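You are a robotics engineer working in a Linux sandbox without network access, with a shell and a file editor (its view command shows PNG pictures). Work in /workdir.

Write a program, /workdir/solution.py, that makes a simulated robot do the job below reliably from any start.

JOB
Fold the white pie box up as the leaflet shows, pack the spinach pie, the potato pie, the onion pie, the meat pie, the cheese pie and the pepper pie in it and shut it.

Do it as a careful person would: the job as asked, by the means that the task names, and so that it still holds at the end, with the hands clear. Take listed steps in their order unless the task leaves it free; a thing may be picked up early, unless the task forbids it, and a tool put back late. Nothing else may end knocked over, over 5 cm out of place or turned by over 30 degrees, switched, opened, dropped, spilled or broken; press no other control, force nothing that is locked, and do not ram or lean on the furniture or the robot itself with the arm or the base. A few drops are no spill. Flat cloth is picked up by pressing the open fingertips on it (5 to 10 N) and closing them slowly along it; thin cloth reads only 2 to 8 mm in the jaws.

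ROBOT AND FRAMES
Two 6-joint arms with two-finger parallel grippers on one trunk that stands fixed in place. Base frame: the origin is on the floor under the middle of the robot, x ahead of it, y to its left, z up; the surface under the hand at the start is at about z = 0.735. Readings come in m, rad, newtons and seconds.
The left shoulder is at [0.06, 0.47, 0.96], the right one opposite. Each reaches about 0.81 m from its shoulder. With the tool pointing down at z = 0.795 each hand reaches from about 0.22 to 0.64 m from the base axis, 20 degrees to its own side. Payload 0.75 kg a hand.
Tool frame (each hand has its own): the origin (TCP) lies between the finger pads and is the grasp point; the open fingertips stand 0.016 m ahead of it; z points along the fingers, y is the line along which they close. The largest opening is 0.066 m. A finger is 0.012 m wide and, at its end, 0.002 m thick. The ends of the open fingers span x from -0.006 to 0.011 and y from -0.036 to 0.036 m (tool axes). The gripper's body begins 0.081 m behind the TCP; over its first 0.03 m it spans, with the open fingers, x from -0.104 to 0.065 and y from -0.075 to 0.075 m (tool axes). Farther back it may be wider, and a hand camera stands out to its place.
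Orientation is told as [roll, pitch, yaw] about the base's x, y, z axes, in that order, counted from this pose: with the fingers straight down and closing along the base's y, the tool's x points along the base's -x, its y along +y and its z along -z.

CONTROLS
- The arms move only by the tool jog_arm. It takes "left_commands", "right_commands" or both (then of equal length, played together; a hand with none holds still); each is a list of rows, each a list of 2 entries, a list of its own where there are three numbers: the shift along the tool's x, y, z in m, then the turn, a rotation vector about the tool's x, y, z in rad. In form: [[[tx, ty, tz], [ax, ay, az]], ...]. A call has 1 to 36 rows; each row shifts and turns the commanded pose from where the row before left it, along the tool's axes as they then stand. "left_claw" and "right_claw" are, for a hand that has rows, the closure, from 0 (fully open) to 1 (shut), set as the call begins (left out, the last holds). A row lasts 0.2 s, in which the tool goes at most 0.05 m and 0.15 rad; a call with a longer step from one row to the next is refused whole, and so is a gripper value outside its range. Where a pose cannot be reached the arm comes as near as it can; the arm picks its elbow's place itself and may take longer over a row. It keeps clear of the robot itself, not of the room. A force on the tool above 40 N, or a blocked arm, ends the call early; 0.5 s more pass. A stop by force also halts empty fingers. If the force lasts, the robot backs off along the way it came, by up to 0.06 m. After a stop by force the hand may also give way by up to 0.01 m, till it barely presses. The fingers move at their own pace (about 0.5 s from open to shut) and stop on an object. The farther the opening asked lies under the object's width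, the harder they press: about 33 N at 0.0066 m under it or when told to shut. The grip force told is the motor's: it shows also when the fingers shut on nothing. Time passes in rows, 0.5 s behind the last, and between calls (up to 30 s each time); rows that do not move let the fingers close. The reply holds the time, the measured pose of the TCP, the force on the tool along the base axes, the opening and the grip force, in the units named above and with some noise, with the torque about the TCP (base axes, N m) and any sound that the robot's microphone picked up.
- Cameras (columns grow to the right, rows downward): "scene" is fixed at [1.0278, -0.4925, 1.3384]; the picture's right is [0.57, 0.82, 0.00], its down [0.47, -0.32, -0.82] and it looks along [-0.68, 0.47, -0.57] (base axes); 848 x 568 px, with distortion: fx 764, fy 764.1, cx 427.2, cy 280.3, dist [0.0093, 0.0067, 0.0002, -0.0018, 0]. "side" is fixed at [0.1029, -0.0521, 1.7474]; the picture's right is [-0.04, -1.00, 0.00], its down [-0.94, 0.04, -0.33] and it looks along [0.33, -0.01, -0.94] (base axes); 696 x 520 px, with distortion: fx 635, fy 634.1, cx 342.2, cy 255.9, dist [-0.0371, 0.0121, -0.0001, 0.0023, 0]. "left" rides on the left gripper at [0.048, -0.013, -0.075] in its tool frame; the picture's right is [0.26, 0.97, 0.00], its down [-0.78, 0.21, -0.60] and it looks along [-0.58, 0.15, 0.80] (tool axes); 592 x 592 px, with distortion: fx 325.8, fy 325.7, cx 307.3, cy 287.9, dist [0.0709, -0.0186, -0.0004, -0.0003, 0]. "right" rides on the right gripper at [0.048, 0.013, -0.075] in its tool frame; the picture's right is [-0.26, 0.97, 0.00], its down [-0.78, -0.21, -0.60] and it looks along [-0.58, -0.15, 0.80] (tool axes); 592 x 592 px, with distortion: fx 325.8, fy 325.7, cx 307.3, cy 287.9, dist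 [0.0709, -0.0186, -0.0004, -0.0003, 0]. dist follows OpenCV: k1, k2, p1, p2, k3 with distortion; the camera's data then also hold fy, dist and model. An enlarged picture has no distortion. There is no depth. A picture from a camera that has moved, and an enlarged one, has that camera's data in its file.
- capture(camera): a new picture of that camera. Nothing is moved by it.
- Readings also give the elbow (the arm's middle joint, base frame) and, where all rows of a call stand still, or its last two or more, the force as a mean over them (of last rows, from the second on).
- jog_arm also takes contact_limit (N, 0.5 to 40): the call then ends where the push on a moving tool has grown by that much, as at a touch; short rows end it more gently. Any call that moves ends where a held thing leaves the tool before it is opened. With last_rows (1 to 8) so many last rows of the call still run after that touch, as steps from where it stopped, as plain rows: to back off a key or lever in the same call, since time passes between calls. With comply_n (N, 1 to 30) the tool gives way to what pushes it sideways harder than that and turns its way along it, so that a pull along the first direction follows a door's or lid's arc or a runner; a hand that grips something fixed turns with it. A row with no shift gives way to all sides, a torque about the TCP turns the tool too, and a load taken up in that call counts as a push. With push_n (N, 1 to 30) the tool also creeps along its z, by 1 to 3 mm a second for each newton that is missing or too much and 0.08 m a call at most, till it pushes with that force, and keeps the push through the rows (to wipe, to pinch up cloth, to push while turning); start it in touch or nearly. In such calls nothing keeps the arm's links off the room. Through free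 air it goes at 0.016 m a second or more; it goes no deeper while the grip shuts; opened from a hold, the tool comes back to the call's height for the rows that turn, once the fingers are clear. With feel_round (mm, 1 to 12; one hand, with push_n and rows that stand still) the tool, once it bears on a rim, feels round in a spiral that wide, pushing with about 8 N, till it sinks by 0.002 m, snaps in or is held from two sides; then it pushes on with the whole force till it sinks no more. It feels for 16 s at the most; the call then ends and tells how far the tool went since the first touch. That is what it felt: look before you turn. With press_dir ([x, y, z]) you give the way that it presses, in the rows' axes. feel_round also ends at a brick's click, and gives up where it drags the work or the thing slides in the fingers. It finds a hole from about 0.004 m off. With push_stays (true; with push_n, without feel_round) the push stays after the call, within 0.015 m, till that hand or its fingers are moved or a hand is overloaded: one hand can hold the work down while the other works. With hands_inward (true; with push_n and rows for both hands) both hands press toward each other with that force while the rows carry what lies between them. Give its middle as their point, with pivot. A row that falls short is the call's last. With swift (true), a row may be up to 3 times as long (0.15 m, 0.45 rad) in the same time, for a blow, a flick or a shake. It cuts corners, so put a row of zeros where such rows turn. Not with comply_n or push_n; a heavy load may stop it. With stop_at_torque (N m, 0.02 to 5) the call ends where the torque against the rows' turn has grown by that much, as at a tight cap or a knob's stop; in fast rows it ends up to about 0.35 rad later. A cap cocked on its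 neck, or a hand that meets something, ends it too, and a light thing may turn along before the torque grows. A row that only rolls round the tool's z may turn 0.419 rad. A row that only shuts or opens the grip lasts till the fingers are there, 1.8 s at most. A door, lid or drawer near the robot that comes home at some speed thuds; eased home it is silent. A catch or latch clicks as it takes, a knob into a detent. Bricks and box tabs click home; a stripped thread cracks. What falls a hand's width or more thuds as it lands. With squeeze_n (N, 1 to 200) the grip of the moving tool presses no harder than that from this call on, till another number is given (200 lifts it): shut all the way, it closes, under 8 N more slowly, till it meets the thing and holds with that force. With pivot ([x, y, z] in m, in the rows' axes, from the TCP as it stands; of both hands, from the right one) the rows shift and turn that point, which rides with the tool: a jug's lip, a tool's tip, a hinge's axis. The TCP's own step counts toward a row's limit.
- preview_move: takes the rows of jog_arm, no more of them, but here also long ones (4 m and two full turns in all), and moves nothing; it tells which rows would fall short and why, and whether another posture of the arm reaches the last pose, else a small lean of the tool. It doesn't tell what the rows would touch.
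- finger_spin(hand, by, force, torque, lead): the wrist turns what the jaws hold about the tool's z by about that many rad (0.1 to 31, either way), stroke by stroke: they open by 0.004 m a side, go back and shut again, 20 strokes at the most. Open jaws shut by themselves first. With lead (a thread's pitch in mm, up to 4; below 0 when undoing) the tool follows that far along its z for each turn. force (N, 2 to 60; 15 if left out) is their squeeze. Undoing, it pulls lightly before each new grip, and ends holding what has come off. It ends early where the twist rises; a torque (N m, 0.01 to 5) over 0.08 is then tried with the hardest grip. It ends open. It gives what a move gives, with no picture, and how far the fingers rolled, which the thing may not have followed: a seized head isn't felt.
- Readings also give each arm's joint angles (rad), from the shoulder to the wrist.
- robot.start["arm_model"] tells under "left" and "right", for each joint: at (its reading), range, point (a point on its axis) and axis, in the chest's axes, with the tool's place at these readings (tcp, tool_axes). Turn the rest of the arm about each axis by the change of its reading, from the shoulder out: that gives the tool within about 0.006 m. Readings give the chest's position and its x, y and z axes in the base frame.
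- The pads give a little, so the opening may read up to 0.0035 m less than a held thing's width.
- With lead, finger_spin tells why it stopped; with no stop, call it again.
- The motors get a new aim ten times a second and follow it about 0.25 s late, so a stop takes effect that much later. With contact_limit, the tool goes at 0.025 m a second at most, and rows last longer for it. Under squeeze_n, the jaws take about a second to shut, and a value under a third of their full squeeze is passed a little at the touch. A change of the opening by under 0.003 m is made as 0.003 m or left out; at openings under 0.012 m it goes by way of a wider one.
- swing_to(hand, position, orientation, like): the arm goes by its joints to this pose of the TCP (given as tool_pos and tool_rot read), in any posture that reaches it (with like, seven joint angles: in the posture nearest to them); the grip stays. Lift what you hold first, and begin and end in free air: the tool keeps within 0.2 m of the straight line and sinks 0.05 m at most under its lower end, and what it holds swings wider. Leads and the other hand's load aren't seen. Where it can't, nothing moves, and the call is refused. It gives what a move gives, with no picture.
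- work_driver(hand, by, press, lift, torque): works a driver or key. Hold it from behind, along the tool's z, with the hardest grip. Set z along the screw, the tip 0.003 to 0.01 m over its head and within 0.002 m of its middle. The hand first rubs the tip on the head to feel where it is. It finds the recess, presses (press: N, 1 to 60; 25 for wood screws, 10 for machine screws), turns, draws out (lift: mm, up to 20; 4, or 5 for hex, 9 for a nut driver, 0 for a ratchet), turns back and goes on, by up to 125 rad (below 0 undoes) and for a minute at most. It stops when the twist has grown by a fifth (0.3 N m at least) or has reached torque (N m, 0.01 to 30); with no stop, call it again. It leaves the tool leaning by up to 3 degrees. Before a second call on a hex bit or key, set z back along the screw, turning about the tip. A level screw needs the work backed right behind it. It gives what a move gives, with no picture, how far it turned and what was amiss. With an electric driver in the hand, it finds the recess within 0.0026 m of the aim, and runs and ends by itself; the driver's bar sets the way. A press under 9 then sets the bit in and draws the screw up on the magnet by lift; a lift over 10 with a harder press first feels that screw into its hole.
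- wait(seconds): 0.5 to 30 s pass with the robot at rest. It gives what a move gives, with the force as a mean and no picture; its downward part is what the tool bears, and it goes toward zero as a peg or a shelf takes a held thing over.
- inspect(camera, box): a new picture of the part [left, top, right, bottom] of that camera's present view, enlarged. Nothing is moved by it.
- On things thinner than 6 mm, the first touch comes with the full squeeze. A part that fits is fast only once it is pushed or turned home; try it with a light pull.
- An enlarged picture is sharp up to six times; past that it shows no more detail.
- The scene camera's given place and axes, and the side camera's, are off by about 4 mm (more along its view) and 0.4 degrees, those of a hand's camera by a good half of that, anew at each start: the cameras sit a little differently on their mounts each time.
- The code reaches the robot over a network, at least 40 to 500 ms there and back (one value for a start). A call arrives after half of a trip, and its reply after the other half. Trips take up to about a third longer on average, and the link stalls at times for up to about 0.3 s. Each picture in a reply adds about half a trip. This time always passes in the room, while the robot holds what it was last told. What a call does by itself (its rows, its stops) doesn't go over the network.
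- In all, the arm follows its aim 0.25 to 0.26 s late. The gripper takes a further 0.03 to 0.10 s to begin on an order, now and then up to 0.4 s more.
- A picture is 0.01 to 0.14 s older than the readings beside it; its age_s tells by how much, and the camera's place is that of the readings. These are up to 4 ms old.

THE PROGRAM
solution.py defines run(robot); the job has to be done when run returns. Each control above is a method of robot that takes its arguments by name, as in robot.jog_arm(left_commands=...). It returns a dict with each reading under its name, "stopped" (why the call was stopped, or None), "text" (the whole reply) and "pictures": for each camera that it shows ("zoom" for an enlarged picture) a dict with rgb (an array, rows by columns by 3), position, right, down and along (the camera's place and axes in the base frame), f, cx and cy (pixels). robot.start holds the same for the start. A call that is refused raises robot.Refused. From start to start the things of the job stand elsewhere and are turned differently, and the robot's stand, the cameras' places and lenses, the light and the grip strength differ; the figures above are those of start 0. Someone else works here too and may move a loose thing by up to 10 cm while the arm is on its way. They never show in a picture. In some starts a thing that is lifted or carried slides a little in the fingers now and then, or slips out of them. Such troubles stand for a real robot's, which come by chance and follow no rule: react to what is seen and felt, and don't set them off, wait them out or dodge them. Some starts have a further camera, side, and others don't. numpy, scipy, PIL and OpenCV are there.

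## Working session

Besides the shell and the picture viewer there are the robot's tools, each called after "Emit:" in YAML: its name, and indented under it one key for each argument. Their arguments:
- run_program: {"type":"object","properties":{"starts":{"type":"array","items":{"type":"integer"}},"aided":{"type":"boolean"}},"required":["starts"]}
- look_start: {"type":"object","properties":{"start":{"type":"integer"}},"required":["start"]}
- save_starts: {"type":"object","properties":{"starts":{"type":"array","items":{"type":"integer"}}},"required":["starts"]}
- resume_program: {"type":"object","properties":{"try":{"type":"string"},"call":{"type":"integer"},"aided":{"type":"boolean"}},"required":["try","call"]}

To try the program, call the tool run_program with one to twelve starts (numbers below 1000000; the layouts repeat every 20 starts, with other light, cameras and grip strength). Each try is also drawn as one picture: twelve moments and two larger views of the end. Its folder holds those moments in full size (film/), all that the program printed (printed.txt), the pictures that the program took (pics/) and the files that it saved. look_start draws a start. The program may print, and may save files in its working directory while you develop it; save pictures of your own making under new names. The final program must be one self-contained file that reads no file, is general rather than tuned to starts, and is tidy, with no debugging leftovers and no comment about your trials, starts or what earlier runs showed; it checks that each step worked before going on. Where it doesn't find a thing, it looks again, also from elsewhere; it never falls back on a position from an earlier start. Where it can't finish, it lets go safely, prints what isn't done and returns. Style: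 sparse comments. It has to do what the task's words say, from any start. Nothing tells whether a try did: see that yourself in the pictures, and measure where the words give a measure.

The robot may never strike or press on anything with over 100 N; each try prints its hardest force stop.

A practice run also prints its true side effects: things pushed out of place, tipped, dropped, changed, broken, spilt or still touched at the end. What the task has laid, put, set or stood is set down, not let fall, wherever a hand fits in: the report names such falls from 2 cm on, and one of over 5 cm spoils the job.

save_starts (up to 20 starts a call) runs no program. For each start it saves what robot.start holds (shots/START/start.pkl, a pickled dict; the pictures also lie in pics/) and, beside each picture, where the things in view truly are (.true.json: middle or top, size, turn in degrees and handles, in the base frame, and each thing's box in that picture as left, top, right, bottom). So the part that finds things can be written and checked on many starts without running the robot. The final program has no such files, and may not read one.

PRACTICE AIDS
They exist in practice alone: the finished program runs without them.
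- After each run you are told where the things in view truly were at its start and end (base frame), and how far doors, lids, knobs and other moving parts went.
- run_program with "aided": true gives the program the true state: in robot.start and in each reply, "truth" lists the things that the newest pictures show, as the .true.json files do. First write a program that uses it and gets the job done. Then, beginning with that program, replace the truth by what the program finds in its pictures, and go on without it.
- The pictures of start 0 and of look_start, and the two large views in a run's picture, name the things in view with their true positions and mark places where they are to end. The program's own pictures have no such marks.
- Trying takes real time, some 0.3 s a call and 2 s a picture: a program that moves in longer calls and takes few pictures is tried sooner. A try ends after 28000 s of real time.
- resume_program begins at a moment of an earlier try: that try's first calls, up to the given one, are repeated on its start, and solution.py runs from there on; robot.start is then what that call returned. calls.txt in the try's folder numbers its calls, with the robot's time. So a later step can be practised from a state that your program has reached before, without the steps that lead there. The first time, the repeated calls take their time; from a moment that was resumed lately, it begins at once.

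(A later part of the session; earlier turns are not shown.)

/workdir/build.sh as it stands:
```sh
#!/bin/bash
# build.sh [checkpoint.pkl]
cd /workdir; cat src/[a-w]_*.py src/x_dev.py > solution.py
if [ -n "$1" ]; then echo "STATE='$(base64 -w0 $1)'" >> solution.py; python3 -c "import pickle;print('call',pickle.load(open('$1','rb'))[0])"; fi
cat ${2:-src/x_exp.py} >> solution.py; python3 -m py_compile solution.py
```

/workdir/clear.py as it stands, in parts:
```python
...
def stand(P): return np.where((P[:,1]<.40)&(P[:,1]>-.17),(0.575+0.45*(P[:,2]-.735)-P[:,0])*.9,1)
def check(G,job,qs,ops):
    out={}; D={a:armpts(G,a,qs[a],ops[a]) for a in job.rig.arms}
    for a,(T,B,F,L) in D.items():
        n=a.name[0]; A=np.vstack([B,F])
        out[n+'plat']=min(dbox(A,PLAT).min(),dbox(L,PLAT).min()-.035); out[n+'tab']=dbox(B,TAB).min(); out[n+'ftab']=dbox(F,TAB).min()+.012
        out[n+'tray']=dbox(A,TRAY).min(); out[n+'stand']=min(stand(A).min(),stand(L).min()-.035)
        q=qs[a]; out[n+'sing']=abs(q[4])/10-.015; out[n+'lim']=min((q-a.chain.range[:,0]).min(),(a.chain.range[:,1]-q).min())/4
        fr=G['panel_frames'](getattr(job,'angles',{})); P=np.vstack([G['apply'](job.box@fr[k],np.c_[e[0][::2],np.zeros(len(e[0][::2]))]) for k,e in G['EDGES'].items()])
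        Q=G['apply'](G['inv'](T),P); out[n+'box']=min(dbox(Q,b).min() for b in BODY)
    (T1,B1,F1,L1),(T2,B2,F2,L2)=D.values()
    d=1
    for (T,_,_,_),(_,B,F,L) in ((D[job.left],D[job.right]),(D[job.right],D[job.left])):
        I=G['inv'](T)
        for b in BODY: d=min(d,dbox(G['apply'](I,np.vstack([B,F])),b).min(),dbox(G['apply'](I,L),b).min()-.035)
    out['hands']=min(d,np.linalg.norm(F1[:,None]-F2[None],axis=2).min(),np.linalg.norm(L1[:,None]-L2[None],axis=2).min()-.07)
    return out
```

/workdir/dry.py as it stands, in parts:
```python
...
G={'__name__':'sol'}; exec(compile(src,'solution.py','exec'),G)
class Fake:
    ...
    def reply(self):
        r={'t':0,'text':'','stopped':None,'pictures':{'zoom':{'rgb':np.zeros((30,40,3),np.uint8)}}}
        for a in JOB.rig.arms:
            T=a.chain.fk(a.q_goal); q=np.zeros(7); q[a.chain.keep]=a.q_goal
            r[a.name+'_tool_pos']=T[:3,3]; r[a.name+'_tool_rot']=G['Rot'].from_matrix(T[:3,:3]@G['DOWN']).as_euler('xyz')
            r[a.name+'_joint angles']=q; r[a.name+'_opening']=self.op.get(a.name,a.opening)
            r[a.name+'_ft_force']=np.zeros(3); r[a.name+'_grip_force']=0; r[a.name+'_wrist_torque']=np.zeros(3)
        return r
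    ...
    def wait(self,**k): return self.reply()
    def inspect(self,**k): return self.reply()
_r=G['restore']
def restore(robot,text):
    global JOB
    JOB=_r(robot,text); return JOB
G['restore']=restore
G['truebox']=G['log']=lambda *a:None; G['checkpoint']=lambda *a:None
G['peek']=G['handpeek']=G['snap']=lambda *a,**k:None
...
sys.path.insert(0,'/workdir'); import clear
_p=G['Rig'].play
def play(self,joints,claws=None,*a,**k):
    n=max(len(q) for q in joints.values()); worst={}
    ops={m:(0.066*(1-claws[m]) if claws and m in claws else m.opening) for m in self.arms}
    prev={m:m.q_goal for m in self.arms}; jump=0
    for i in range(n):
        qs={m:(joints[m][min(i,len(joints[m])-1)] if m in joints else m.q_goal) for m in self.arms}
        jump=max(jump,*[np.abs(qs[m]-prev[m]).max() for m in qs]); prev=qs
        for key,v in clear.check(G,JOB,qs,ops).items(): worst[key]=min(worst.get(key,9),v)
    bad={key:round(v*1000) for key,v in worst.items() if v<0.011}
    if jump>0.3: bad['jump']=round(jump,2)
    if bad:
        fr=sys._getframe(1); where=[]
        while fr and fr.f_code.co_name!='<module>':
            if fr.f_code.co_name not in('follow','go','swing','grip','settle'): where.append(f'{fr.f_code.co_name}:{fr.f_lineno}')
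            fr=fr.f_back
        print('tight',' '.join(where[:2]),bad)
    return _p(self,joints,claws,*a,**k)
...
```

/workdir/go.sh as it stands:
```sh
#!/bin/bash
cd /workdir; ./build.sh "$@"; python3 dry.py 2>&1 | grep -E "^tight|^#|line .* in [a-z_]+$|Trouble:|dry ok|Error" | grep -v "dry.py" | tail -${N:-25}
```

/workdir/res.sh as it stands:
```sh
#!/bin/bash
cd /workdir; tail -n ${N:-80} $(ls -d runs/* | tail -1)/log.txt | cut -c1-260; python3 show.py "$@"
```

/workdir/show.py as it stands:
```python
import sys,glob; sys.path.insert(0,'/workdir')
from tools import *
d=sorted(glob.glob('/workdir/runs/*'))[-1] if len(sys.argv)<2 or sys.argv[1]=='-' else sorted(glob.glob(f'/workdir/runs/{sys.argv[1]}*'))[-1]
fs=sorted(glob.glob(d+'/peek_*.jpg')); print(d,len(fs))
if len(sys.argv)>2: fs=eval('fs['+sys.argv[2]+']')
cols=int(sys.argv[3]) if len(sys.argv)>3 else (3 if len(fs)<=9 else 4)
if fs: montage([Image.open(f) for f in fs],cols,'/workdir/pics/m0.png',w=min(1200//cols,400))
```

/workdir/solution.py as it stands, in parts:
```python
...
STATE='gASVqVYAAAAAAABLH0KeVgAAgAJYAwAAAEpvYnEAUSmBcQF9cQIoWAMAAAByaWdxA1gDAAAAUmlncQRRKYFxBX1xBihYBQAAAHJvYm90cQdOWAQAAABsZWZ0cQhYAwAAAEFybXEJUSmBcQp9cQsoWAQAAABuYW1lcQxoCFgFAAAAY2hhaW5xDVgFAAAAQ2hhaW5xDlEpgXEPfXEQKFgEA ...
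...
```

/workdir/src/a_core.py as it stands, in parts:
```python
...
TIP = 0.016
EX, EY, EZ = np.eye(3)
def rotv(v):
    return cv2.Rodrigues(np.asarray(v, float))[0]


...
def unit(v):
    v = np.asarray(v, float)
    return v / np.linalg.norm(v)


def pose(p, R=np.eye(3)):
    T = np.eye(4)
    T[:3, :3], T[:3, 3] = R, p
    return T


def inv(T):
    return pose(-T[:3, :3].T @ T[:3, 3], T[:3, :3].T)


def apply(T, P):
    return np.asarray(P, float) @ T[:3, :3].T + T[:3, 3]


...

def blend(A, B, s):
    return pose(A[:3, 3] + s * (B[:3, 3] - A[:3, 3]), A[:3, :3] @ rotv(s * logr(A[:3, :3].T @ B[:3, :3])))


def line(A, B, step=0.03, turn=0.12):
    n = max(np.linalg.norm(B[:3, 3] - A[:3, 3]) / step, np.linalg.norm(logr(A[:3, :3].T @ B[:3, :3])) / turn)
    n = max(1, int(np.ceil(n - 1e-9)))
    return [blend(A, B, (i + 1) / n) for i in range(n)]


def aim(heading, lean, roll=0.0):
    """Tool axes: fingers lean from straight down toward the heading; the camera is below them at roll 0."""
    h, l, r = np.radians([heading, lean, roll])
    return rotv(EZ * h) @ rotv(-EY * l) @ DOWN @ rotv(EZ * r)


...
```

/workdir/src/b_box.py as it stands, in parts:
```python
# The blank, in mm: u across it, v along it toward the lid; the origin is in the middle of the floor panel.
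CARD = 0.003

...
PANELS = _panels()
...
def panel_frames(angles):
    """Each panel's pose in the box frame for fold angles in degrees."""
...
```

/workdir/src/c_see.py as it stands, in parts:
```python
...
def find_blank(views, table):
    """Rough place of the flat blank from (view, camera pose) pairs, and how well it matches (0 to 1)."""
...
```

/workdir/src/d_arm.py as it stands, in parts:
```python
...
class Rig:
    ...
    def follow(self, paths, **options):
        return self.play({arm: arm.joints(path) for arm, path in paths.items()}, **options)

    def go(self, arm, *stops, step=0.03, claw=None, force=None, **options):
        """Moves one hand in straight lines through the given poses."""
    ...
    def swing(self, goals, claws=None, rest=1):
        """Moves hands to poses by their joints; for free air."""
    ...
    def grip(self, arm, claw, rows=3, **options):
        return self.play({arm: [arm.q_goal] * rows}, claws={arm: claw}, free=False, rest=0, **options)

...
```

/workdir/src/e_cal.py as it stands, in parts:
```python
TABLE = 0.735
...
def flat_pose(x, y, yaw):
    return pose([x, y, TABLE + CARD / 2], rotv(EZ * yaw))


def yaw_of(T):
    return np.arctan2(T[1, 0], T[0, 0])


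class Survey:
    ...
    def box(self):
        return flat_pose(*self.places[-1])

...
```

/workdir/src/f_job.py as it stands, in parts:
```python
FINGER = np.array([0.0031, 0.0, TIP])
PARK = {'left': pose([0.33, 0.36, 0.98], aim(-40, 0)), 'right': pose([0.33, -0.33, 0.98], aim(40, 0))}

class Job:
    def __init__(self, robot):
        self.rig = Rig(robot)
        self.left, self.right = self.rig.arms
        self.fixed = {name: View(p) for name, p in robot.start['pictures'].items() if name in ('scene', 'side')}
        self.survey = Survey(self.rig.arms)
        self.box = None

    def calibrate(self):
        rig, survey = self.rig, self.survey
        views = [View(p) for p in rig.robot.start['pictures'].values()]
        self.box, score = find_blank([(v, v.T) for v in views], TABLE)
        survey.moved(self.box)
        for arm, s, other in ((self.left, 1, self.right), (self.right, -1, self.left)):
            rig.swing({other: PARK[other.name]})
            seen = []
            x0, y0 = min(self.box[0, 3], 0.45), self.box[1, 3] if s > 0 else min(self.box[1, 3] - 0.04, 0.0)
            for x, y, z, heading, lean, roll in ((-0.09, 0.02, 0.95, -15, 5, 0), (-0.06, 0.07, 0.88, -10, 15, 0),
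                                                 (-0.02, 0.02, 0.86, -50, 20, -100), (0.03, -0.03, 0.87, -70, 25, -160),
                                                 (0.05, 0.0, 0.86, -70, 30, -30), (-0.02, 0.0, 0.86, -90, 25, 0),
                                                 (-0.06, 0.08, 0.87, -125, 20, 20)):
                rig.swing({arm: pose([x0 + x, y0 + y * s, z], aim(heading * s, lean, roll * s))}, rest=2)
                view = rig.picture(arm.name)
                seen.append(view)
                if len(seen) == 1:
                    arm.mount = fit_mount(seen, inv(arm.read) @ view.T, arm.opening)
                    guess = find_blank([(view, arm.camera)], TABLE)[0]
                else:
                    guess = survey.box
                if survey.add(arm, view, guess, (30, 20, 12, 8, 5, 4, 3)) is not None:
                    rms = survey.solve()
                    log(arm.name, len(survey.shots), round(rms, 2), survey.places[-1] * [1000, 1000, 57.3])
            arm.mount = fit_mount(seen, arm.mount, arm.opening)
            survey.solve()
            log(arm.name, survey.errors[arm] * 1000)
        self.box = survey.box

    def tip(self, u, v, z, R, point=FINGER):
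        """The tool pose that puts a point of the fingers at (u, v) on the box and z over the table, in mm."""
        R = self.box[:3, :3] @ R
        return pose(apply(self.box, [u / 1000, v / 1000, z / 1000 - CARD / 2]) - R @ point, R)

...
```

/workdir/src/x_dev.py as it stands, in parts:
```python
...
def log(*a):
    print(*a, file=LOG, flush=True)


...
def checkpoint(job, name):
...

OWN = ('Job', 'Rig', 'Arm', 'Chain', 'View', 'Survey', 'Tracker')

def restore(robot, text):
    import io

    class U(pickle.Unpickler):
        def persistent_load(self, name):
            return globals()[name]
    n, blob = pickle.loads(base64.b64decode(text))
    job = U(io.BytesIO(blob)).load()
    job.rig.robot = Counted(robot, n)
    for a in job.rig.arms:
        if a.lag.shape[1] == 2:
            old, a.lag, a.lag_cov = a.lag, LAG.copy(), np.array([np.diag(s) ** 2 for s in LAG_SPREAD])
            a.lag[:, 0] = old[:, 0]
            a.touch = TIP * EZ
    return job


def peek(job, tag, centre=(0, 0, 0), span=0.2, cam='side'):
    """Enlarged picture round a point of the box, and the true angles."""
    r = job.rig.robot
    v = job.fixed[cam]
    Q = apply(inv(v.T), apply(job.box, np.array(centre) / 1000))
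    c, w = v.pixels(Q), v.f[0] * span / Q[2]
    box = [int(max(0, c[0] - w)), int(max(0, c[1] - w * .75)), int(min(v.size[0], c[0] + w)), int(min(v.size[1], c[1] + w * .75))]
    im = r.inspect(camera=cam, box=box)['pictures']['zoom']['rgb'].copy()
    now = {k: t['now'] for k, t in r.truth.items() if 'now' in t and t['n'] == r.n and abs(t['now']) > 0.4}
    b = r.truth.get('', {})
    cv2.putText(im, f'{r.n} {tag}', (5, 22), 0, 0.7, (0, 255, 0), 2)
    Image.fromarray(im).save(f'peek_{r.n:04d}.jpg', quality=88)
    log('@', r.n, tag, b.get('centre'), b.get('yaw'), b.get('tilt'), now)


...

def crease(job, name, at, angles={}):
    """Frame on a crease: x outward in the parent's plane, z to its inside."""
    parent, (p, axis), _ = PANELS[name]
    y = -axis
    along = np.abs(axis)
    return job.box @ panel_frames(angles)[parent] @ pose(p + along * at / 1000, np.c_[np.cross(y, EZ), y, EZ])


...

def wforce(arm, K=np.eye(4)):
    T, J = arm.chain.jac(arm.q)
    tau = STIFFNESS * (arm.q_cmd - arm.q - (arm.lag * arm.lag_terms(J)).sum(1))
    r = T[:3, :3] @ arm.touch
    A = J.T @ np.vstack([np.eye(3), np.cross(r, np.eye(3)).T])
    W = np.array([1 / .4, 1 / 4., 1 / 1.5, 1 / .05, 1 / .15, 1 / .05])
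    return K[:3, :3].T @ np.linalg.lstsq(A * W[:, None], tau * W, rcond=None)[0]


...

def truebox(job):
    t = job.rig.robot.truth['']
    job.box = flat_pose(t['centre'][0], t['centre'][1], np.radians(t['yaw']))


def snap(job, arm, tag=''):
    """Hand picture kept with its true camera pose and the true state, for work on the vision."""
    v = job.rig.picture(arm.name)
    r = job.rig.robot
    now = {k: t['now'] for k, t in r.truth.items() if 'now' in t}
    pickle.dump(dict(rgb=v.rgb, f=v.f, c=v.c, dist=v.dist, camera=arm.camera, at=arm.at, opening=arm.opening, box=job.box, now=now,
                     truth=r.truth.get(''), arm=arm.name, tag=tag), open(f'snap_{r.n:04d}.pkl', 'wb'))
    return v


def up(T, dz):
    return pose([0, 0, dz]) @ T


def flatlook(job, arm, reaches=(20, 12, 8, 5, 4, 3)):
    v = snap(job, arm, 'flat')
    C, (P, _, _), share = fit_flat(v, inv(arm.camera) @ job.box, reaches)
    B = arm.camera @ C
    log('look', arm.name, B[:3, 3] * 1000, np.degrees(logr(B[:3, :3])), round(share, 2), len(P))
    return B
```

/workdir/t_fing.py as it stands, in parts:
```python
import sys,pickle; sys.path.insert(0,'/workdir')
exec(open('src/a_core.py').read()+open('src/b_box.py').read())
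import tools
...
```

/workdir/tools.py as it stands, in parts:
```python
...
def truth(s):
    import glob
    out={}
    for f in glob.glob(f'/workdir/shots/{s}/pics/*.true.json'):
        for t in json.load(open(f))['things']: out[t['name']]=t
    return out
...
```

View /workdir/pics/m0.png

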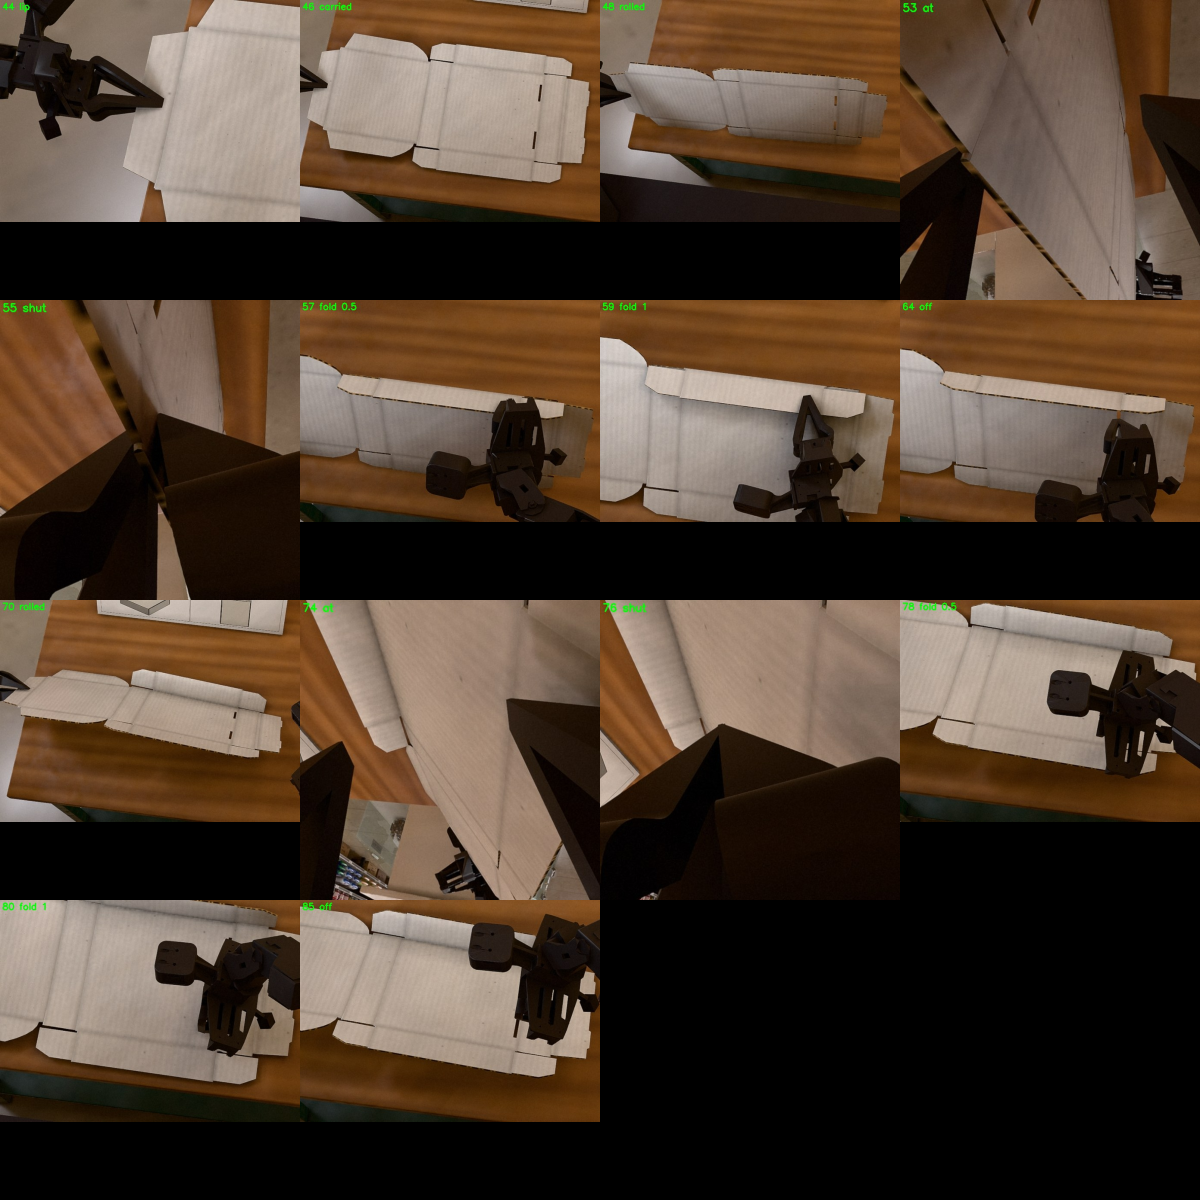

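```bash
cd /workdir
cat >> src/b_box.py <<'E'


CORNERS = {name: np.array([[u, v, z] for u, v in outline for z in (-CARD / 2, CARD / 2)])
           for name, (_, _, outline) in PANELS.items()}


def placed(state):
    """Each panel's pose in the room, the box resting on the table.

    A state holds x and y in m and, in degrees, yaw, roll (far side up), pitch (front up) and the folds."""
    yaw, roll, pitch = np.radians([state.get(key, 0.0) for key in ('yaw', 'roll', 'pitch')])
    T = pose([state['x'], state['y'], 0], rotv(EZ * yaw) @ rotv(-EY * roll) @ rotv(-EX * pitch))
    frames = {name: T @ F for name, F in panel_frames(state).items()}
    lowest = min(apply(F, CORNERS[name])[:, 2].min() for name, F in frames.items())
    return {name: pose(EZ * (TABLE - lowest + state.get('rise', 0.0))) @ F for name, F in frames.items()}


def between(a, b, s):
    return {**a, **{key: a.get(key, 0.0) + s * (value - a.get(key, 0.0)) for key, value in b.items()}}


def crease(name, along=0.0):
    """A frame on a panel's crease, in the panel's own: x runs to its free edge, z out of its inner face."""
    point, axis = PANELS[name][1]
    return pose(point + np.abs(axis) * along / 1000, np.c_[np.cross(-axis, EZ), -axis, EZ])
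E
sed -i 's/^CARD = 0.003/CARD, TABLE = 0.003, 0.735/' src/b_box.py; sed -i '/^TABLE = 0.735/d' src/e_cal.py
python3 - <<'E'
s=open('src/x_dev.py').read()
a=s.index("def crease(job"); b=s.index("def wforce")
s=s[:a]+s[b:]
a=s.index("def truebox"); b=s.index("def snap")
s=s[:a]+'''NAMES = {'front wall': 'front', 'wall top': 'top', 'inner wall': 'inner', 'back wall': 'back', 'lid': 'lid', 'lid flap': 'lip'}
for _s, _n in ((-1, 'left'), (1, 'right')):
    NAMES.update({_n + ' side': ('side', _s), _n + ' front ear': ('ear', _s), _n + ' back ear': ('heel', _s), _n + ' lid wing': ('wing', _s)})


def short(state):
    return ' '.join(f"{k if isinstance(k, str) else k[0] + '-+'[k[1] > 0]}={v * (1000 if k in ('x', 'y') else 1):.{1 if k in ('x', 'y', 'yaw') else 0}f}" for k, v in state.items() if abs(v) > 1.5 or k in ('x', 'y', 'yaw'))


def truestate(job):
    r = job.rig.robot
    t = r.truth['']
    state = {NAMES[k]: v['now'] for k, v in r.truth.items() if k in NAMES}
    state.update(x=t['centre'][0], y=t['centre'][1], yaw=t['yaw'])
    axes = [np.array(v['axis']) for k, v in r.truth.items() if v['n'] == r.n and k in ('front wall', 'wall top', 'inner wall', 'back wall', 'lid', 'lid flap')]
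    if axes:
        a = axes[0] * np.sign(axes[0][0])
        if t['tilt'] < 5:
            state['yaw'] = (np.degrees(np.arctan2(a[1], a[0])) + t['yaw']) / 2
    return state


def truebox(job):
    job.state = {**job.state, 'roll': 0, 'pitch': 0, **truestate(job)}


'''+s[b:]
s=s.replace("""    log('@', r.n, tag, b.get('centre'), b.get('yaw'), b.get('tilt'), now)""","""    if b:
        log('@', r.n, tag, short({k: v for k, v in truestate(job).items() if isinstance(k, str) and k in 'x y yaw' or any(NAMES.get(n) == k and t['n'] == r.n for n, t in r.truth.items())}), 'z', round(b['centre'][2] * 1000 - job.box[2, 3] * 1000), 'tilt', b['tilt'])""")
s=s.replace("box=job.box, now=now","box=job.box, state=dict(job.state), now=now")
s=s.replace("def up(T, dz):\n    return pose([0, 0, dz]) @ T\n","")
s=s.replace("    for a in job.rig.arms:\n        if a.lag.shape","    if not hasattr(job, 'state'):\n        B = job.__dict__['box']; job.state = dict(x=B[0, 3], y=B[1, 3], yaw=np.degrees(yaw_of(B))); job.held = {}\n    for a in job.rig.arms:\n        if a.lag.shape")
open('src/x_dev.py','w').write(s)
s=open('src/a_core.py').read()
s=s.replace("def blend(","def up(T, height):\n    return pose(EZ * height) @ T\n\n\ndef back(T, distance):\n    return T @ pose(-EZ * distance)\n\n\ndef blend(")
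open('src/a_core.py','w').write(s)
s=open('src/f_job.py').read()
s=s.replace("        self.box = None\n","        self.state, self.held = {}, {}\n\n    @property\n    def box(self):\n        return placed(self.state)['floor']\n\n    def lies_at(self, T):\n        self.state.update(x=T[0, 3], y=T[1, 3], yaw=np.degrees(yaw_of(T)))\n")
s=s.replace("        self.box, score = find_blank([(v, v.T) for v in views], TABLE)\n","        self.lies_at(find_blank([(v, v.T) for v in views], TABLE)[0])\n").replace("        self.box = survey.box\n","        self.lies_at(survey.box)\n")
s+='''
    def move(self, *changes, pace=1.0, **options):
        """Takes the box through the given states; each hand that holds a panel goes with it."""
        paths = {arm: [] for arm in self.held}
        for change in changes:
            start = self.state

            def hands(s):
                frames = placed(between(start, change, s))
                return {arm: frames[panel] @ local for arm, (panel, local) in self.held.items()}
            probes = [hands(s) for s in np.linspace(0, 1, 5)]
            count = max(sum(len(line(a[arm], b[arm], 0.003, 0.022)) for a, b in zip(probes, probes[1:])) for arm in paths)
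            count = int(np.ceil(count / 5 / pace))
            for i in range(count):
                for arm, T in hands((i + 1) / count).items():
                    paths[arm].append(T)
            self.state = between(start, change, 1)
        return self.rig.follow(paths, free=False, **options)

    def clasp(self, name, along, radius, skew=0.0, flip=1):
        """A tool pose on a panel: the fingers on both faces, pointing at its crease from radius mm."""
        R = rotv(EZ * np.radians(skew)) @ np.c_[-flip * EY, flip * EZ, -EX]
        return crease(name, along) @ pose(EX * radius / 1000 - R @ FINGER, R)

    def take(self, arm, name, local, bent=0.0, opening=0.052, standoff=0.055, via=()):
        """Grips a panel by its faces, which bends it by the given angle."""
        rig, state = self.rig, {**self.state, name: self.state.get(name, 0.0) + bent}
        T = placed({**state, 'rise': 0})[name] @ local
        for stop in via:
            rig.swing({arm: stop}, rest=0)
        rig.swing({arm: back(T, standoff)}, claws={arm: 1 - opening / 0.066})
        snap(self, arm, f'take {name}')
        rig.go(arm, T, step=0.015)
        rig.grip(arm, 1)
        log('take', name, arm.opening)
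        self.state, self.held[arm] = state, (name, local)

    def let_go(self, arm, opening=0.03, standoff=0.055):
        del self.held[arm]
        self.rig.grip(arm, 1 - opening / 0.066, rows=2)
        self.rig.go(arm, back(arm.goal, standoff), step=0.018)

    def press(self, spots, force):
        """Sets fingertips on the flat card, at (u, v, tool axes) for each hand, and presses."""
        rig = self.rig
        at = {arm: self.tip(u, v, 3, self.box[:3, :3].T @ R, lowest_point(R, 0.03)) for arm, (u, v, R) in spots.items()}
        rig.swing({arm: up(T, 0.075) for arm, T in at.items()}, claws={arm: 1 - 0.03 / 0.066 for arm in at})
        rig.follow({arm: line(arm.goal, up(T, 0.012), 0.022) + line(up(T, 0.012), T, 0.005) for arm, T in at.items()}, free=False)
        rig.follow({arm: [T] * 2 for arm, T in at.items()}, forces={arm: -EZ * force for arm in at})

    def lift(self, *arms):
        self.rig.follow({arm: line(arm.goal, up(arm.goal, 0.08), 0.022) for arm in arms}, free=False)

    def drag(self, x, y):
        """Slides the flat blank square to a new place under the fingertips of both hands."""
        spots = {self.right: (-40, -130, aim(50, 15)), self.left: (30, 170, aim(-35, 10))}
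        self.press(spots, 6)
        local = {arm: apply(inv(self.box), arm.goal[:3, 3]) for arm in spots}
        goal = flat_pose(x, y, 0)
        way = line(self.box, goal, 0.014, 0.045)
        pull = 3 * unit(goal[:3, 3] - self.box[:3, 3] + 1e-9) - 6 * EZ
        self.rig.follow({arm: [pose(apply(B, local[arm]), spots[arm][2]) for B in way] for arm in spots},
                        forces={arm: pull for arm in spots})
        self.lies_at(goal)
        self.lift(*spots)
'''
s=s.replace("class Job:","""

def finger_points(opening, length=0.06):
    \"\"\"Points on the edges of both fingers, in the tool's frame.\"\"\"
    t = np.arange(0, length, 0.002)
    return np.vstack([np.c_[x, s * y, TIP - t] for s in (-1, 1) for x in (-0.0016 - 0.357 * t, 0.0079 + 0.2 * t)
                      for y in (opening / 2 + 0.096 * t, opening / 2 + 0.002 + 0.44 * t)])


def lowest_point(R, opening):
    \"\"\"The middle of the fingertips' lowest edge.\"\"\"
    P = finger_points(opening, 0.001)
    height = P @ R[2]
    return P[height < height.min() + 0.0005].mean(0)


class Job:""")
open('src/f_job.py','w').write(s)
s=open('dry.py').read()
s=s.replace("G['truebox']=G['log']","G['truebox']=G['log']").replace("    def inspect(self,**k)","    def capture(self,**k): return self.reply()\n    def inspect(self,**k)")
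s=s.replace("_p=G['Rig'].play","""_m=G['Job'].move
def move(self,*ch,**k):
    global MOVE
    MOVE=(dict(self.state),ch); r=_m(self,*ch,**k); MOVE=None; return r
MOVE=None; G['Job'].move=move
_p=G['Rig'].play""")
s=s.replace("        for key,v in clear.check(G,JOB,qs,ops).items()","        st=JOB.state if not MOVE else G['between'](MOVE[0],MOVE[1][0],(i+1)/n) if len(MOVE[1])==1 else None\n        for key,v in clear.check(G,JOB,qs,ops,st).items()")
s=s.replace("('follow','go','swing','grip','settle')","('follow','go','swing','grip','settle','move')")
open('dry.py','w').write(s)
s=open('clear.py').read()
s=s.replace("def check(G,job,qs,ops):","def check(G,job,qs,ops,st):")
s=s.replace("""        fr=G['panel_frames'](getattr(job,'angles',{})); P=np.vstack([G['apply'](job.box@fr[k],""","""        if st is None: continue
        fr=G['placed'](st); P=np.vstack([G['apply'](fr[k],""")
open('clear.py','w').write(s)
E
cat > src/g_fold.py <<'E'


STATION = dict(x=0.41, y=0.055, yaw=0.0)
SET = 0.575


class Folding(Job):
    def take_lip(self, edge):
        rig, arm = self.rig, self.left
        self.drag(STATION['x'], edge - 0.322)
        rig.swing({self.right: PARK['right'], arm: self.tip(0, 290, 110, aim(-90, 10))}, claws={arm: 0.4})
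        B = flatlook(self, arm)
        if B is not None:
            self.lies_at(B)
        self.take(arm, 'lip', self.clasp('lip', 0, 11, flip=-1), bent=12, opening=0.04,
                  via=[self.tip(0, 390, 90, aim(-90, 65, -90))])
        self.move(dict(back=5.5, lid=5.5, lip=2))

    def raise_side(self, s):
        arm, name = self.right, ('side', s)
        level, tilted = dict(roll=0, back=5.5, lid=5.5, lip=2), dict(back=0, lid=0, lip=0)
        if s > 0:
            self.move(dict(STATION, x=0.43, roll=15), dict(tilted, x=0.425, roll=30), dict(x=0.345, roll=75))
            peek(self, 'rolled', (0, 80, 0), 0.3)
            self.take(arm, name, self.clasp(name, -70, 24, -17, 1), bent=12)
            self.move({name: 60}); self.move({name: FOLD, 'x': 0.413, 'roll': 40})
            peek(self, 'folded', (50, 0, 0), 0.2)
            self.rig.robot.wait(seconds=4)
            self.move({name: FOLD * SET, 'x': 0.373, 'roll': 62})
            self.let_go(arm)
            self.rig.swing({arm: pose([0.33, -0.2, 0.98], aim(40, 10))})
            peek(self, 'off', (50, 0, 0), 0.2)
            self.move(dict(x=0.425, roll=30), dict(level, x=0.42))
        else:
            self.move(dict(tilted, x=0.42, roll=-30), dict(x=0.42, roll=-58))
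            peek(self, 'rolled', (0, 80, 0), 0.3)
            self.take(arm, name, self.clasp(name, -72, 24, 22, -1), bent=12)
            self.move({name: 60, 'roll': -30}); self.move({**level, name: 110, 'x': 0.39}); self.move({name: FOLD, 'x': 0.38})
            peek(self, 'folded', (-50, 0, 0), 0.2)
            self.rig.robot.wait(seconds=4)
            self.move({name: FOLD * SET, **STATION})
            self.let_go(arm)
            peek(self, 'off', (-50, 0, 0), 0.2)
FOLD = 146
E
cat > src/x_exp.py <<'E'


def experiment(robot):
    job = restore(robot, STATE); job.__class__ = Folding; rig = job.rig
    job.take_lip(0.415)
    job.raise_side(1)
    checkpoint(job, 'a')
    job.raise_side(-1)
    job.let_go(job.left, 0.02)
    rig.swing({job.left: job.tip(0, 100, 130, aim(-60, 15))}, claws={job.left: 0})
    peek(job, 'free', (0, 80, 0), 0.3); snap(job, job.left, 'sides up'); snap(job, job.right, 'sides up')
    checkpoint(job, 'b')
E
sed -i "s/OWN = ('Job',/OWN = ('Job', 'Folding',/" src/x_dev.py; ./go.sh runs/007_start13/ck_cal.pkl
```

```text
call 31
tight take:733 take_lip:780 {'lftab': -5}
tight take:734 take_lip:780 {'lftab': 7}
tight raise_side:788 experiment:1002 {'ltab': 10}
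tight raise_side:791 experiment:1002 {'rbox': 4}
tight raise_side:798 experiment:1002 {'ltab': 10}
tight raise_side:803 experiment:1004 {'rtab': -3, 'rlim': 10, 'rbox': 3}
tight raise_side:806 experiment:1004 {'rtab': 10}
dry ok 35 calls 302 rows
```

```bash
cd /workdir && sed -i "s/self.clasp(name, -72, 24, 22, -1)/self.clasp(name, -74, 27, 20, -1)/; s/self.move({name: FOLD, 'x': 0.38})/self.move({name: FOLD - 2, 'x': 0.375})/" src/g_fold.py; ./go.sh runs/007_start13/ck_cal.pkl
```

```text
call 31
tight take:733 take_lip:780 {'lftab': -5}
tight take:734 take_lip:780 {'lftab': 7}
tight raise_side:788 experiment:1002 {'ltab': 10}
tight raise_side:791 experiment:1002 {'rbox': 4}
tight raise_side:798 experiment:1002 {'ltab': 10}
tight raise_side:803 experiment:1004 {'rtab': 5, 'rbox': 4}
dry ok 35 calls 301 rows
```

Emit:
resume_program:
  try: "007_start13"
  call: 31
  aided: true

```text
start 13: the program ran to its end; ended at 157 s after 50 calls; force stops 0; side effects: pie box flap is still touched; picture: runs/039_start13/film.png
truly, at the start (base frame, m): white pie box middle [0.437, 0.024, 0.736], turned -1.0 degrees; spinach pie middle [0.407, -0.229, 0.75], turned -99.0 degrees; white pie box inside top [0.437, 0.026, 0.738], turned -1.0 degrees; potato pie middle [0.487, -0.234, 0.75], turned -90.0 degrees; onion pie middle [0.567, -0.239, 0.75], turned -81.0 degrees; meat pie middle [0.406, -0.31, 0.75], turned -99.0 degrees; cheese pie middle [0.486, -0.314, 0.75], turned -90.0 degrees; pepper pie middle [0.566, -0.319, 0.75], turned -81.0 degrees; pierced wind cover middle [0.432, -0.455, 0.77], turned -90.0 degrees; baking tray middle [0.488, -0.274, 0.739], turned -93.0 degrees; bowl grommet middle [0.337, -0.45, 0.755], turned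 -90.0 degrees; brass shaft sleeve middle [0.332, -0.53, 0.775], turned -90.0 degrees; clay pipe bowl middle [0.412, -0.555, 0.772], turned -90.0 degrees; white pie box inner wall middle [0.433, -0.143, 0.736], turned to 0.0 degrees (shut 90.0, open 0.0); white pie box left side middle [0.323, 0.027, 0.736], turned to 0.0 degrees (shut 90.0, open 0.0); white pie box wall top middle [0.433, -0.119, 0.736], turned to 0.0 degrees (shut 90.0, open 0.0)
truly, at the end (base frame, m): white pie box middle [0.416, -0.043, 0.737], turned -3.0 degrees; spinach pie middle [0.409, -0.28, 0.75], turned -96.0 degrees; white pie box inside top [0.417, -0.041, 0.739], turned -3.0 degrees; potato pie middle [0.49, -0.281, 0.75], turned -87.0 degrees; onion pie middle [0.57, -0.282, 0.75], turned -77.0 degrees; meat pie middle [0.412, -0.36, 0.75], turned -96.0 degrees; cheese pie middle [0.493, -0.36, 0.75], turned -87.0 degrees; pepper pie middle [0.573, -0.361, 0.75], turned -78.0 degrees; white pie box lid flap middle [0.428, 0.173, 0.922], turned to 10.6 degrees (shut 90.0, open 0.0); white pie box lid middle [0.426, 0.133, 0.821], turned to 66.6 degrees (shut 90.0, open 0.0); white pie box left side middle [0.319, -0.037, 0.757], turned to 73.7 degrees (shut 90.0, open 0.0); white pie box left lid wing middle [0.324, 0.145, 0.821], turned to -17.9 degrees (shut 90.0, open 0.0); white pie box right lid wing middle [0.53, 0.127, 0.825], turned to 1.3 degrees (shut 90.0, open 0.0); white pie box left front ear middle [0.311, -0.157, 0.757], turned to -1.0 degrees (shut 90.0, open 0.0); white pie box left back ear middle [0.325, 0.08, 0.757], turned to -1.8 degrees (shut 90.0, open 0.0); white pie box back wall middle [0.423, 0.075, 0.737], turned to 0.0 degrees (shut 90.0, open 0.0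)
truly, parts that move: white pie box inner wall turns from 90 (shut) to 0 (open) degrees: 0 at the start, 0 to 0 on the way, 0 at the end; white pie box left side turns from 90 (shut) to 0 (open) degrees: 0 at the start, 0 to 140.5 on the way, 73.7 at the end; white pie box wall top turns from 90 (shut) to 0 (open) degrees: 0 at the start, 0 to 0.2 on the way, 0.2 at the end; white pie box left lid wing turns from 90 (shut) to 0 (open) degrees: 0 at the start, -19.3 to 0.1 on the way, -17.9 at the end; white pie box lid flap turns from 90 (shut) to 0 (open) degrees: 0 at the start, -3.6 to 10.6 on the way, 10.6 at the end; white pie box lid turns from 90 (shut) to 0 (open) degrees: 0 at the start, -6.3 to 66.6 on the way, 66.6 at the end; white pie box front wall turns from 90 (shut) to 0 (open) degrees: -0 at the start, -2.3 to 1 on the way, 1 at the end; white pie box back wall turns from 90 (shut) to 0 (open) degrees: -0 at the start, -0.7 to 4.1 on the way, 0 at the end
```

```bash
cd /workdir && ./res.sh
```

```text
look left [410.9  89.3 735.8] [0.2 0.1 0.1] 0.97 298
take lip 0.002
@ 46 rolled lip=-3 x=359.0 y=59.0 yaw=4.0 z 0 tilt 75
take ('side', 1) 0.0
@ 53 folded front=-2 lip=-2 x=418.0 y=57.0 yaw=0.0 z -4 tilt 39
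@ 59 off x=373.0 y=56.0 yaw=1.0 z 0 tilt 62
CHECKPOINT a 60
@ 62 rolled lip=4 x=433.0 y=58.0 yaw=-1.0 z 12 tilt 58
take ('side', -1) 0.002
@ 70 folded lid=8 ear-=-5 side-=139 x=384.0 y=60.0 yaw=1.1 z 1 tilt 0
@ 75 off lid=6 lip=2 side-=81 x=412.0 y=56.0 yaw=0.3 z 3 tilt 1
@ 79 free lid=66 lip=11 wing-=-19 side-=74 x=416.0 y=-43.0 yaw=-3.2 z 1 tilt 0
CHECKPOINT b 81
/workdir/runs/039_start13 7
```

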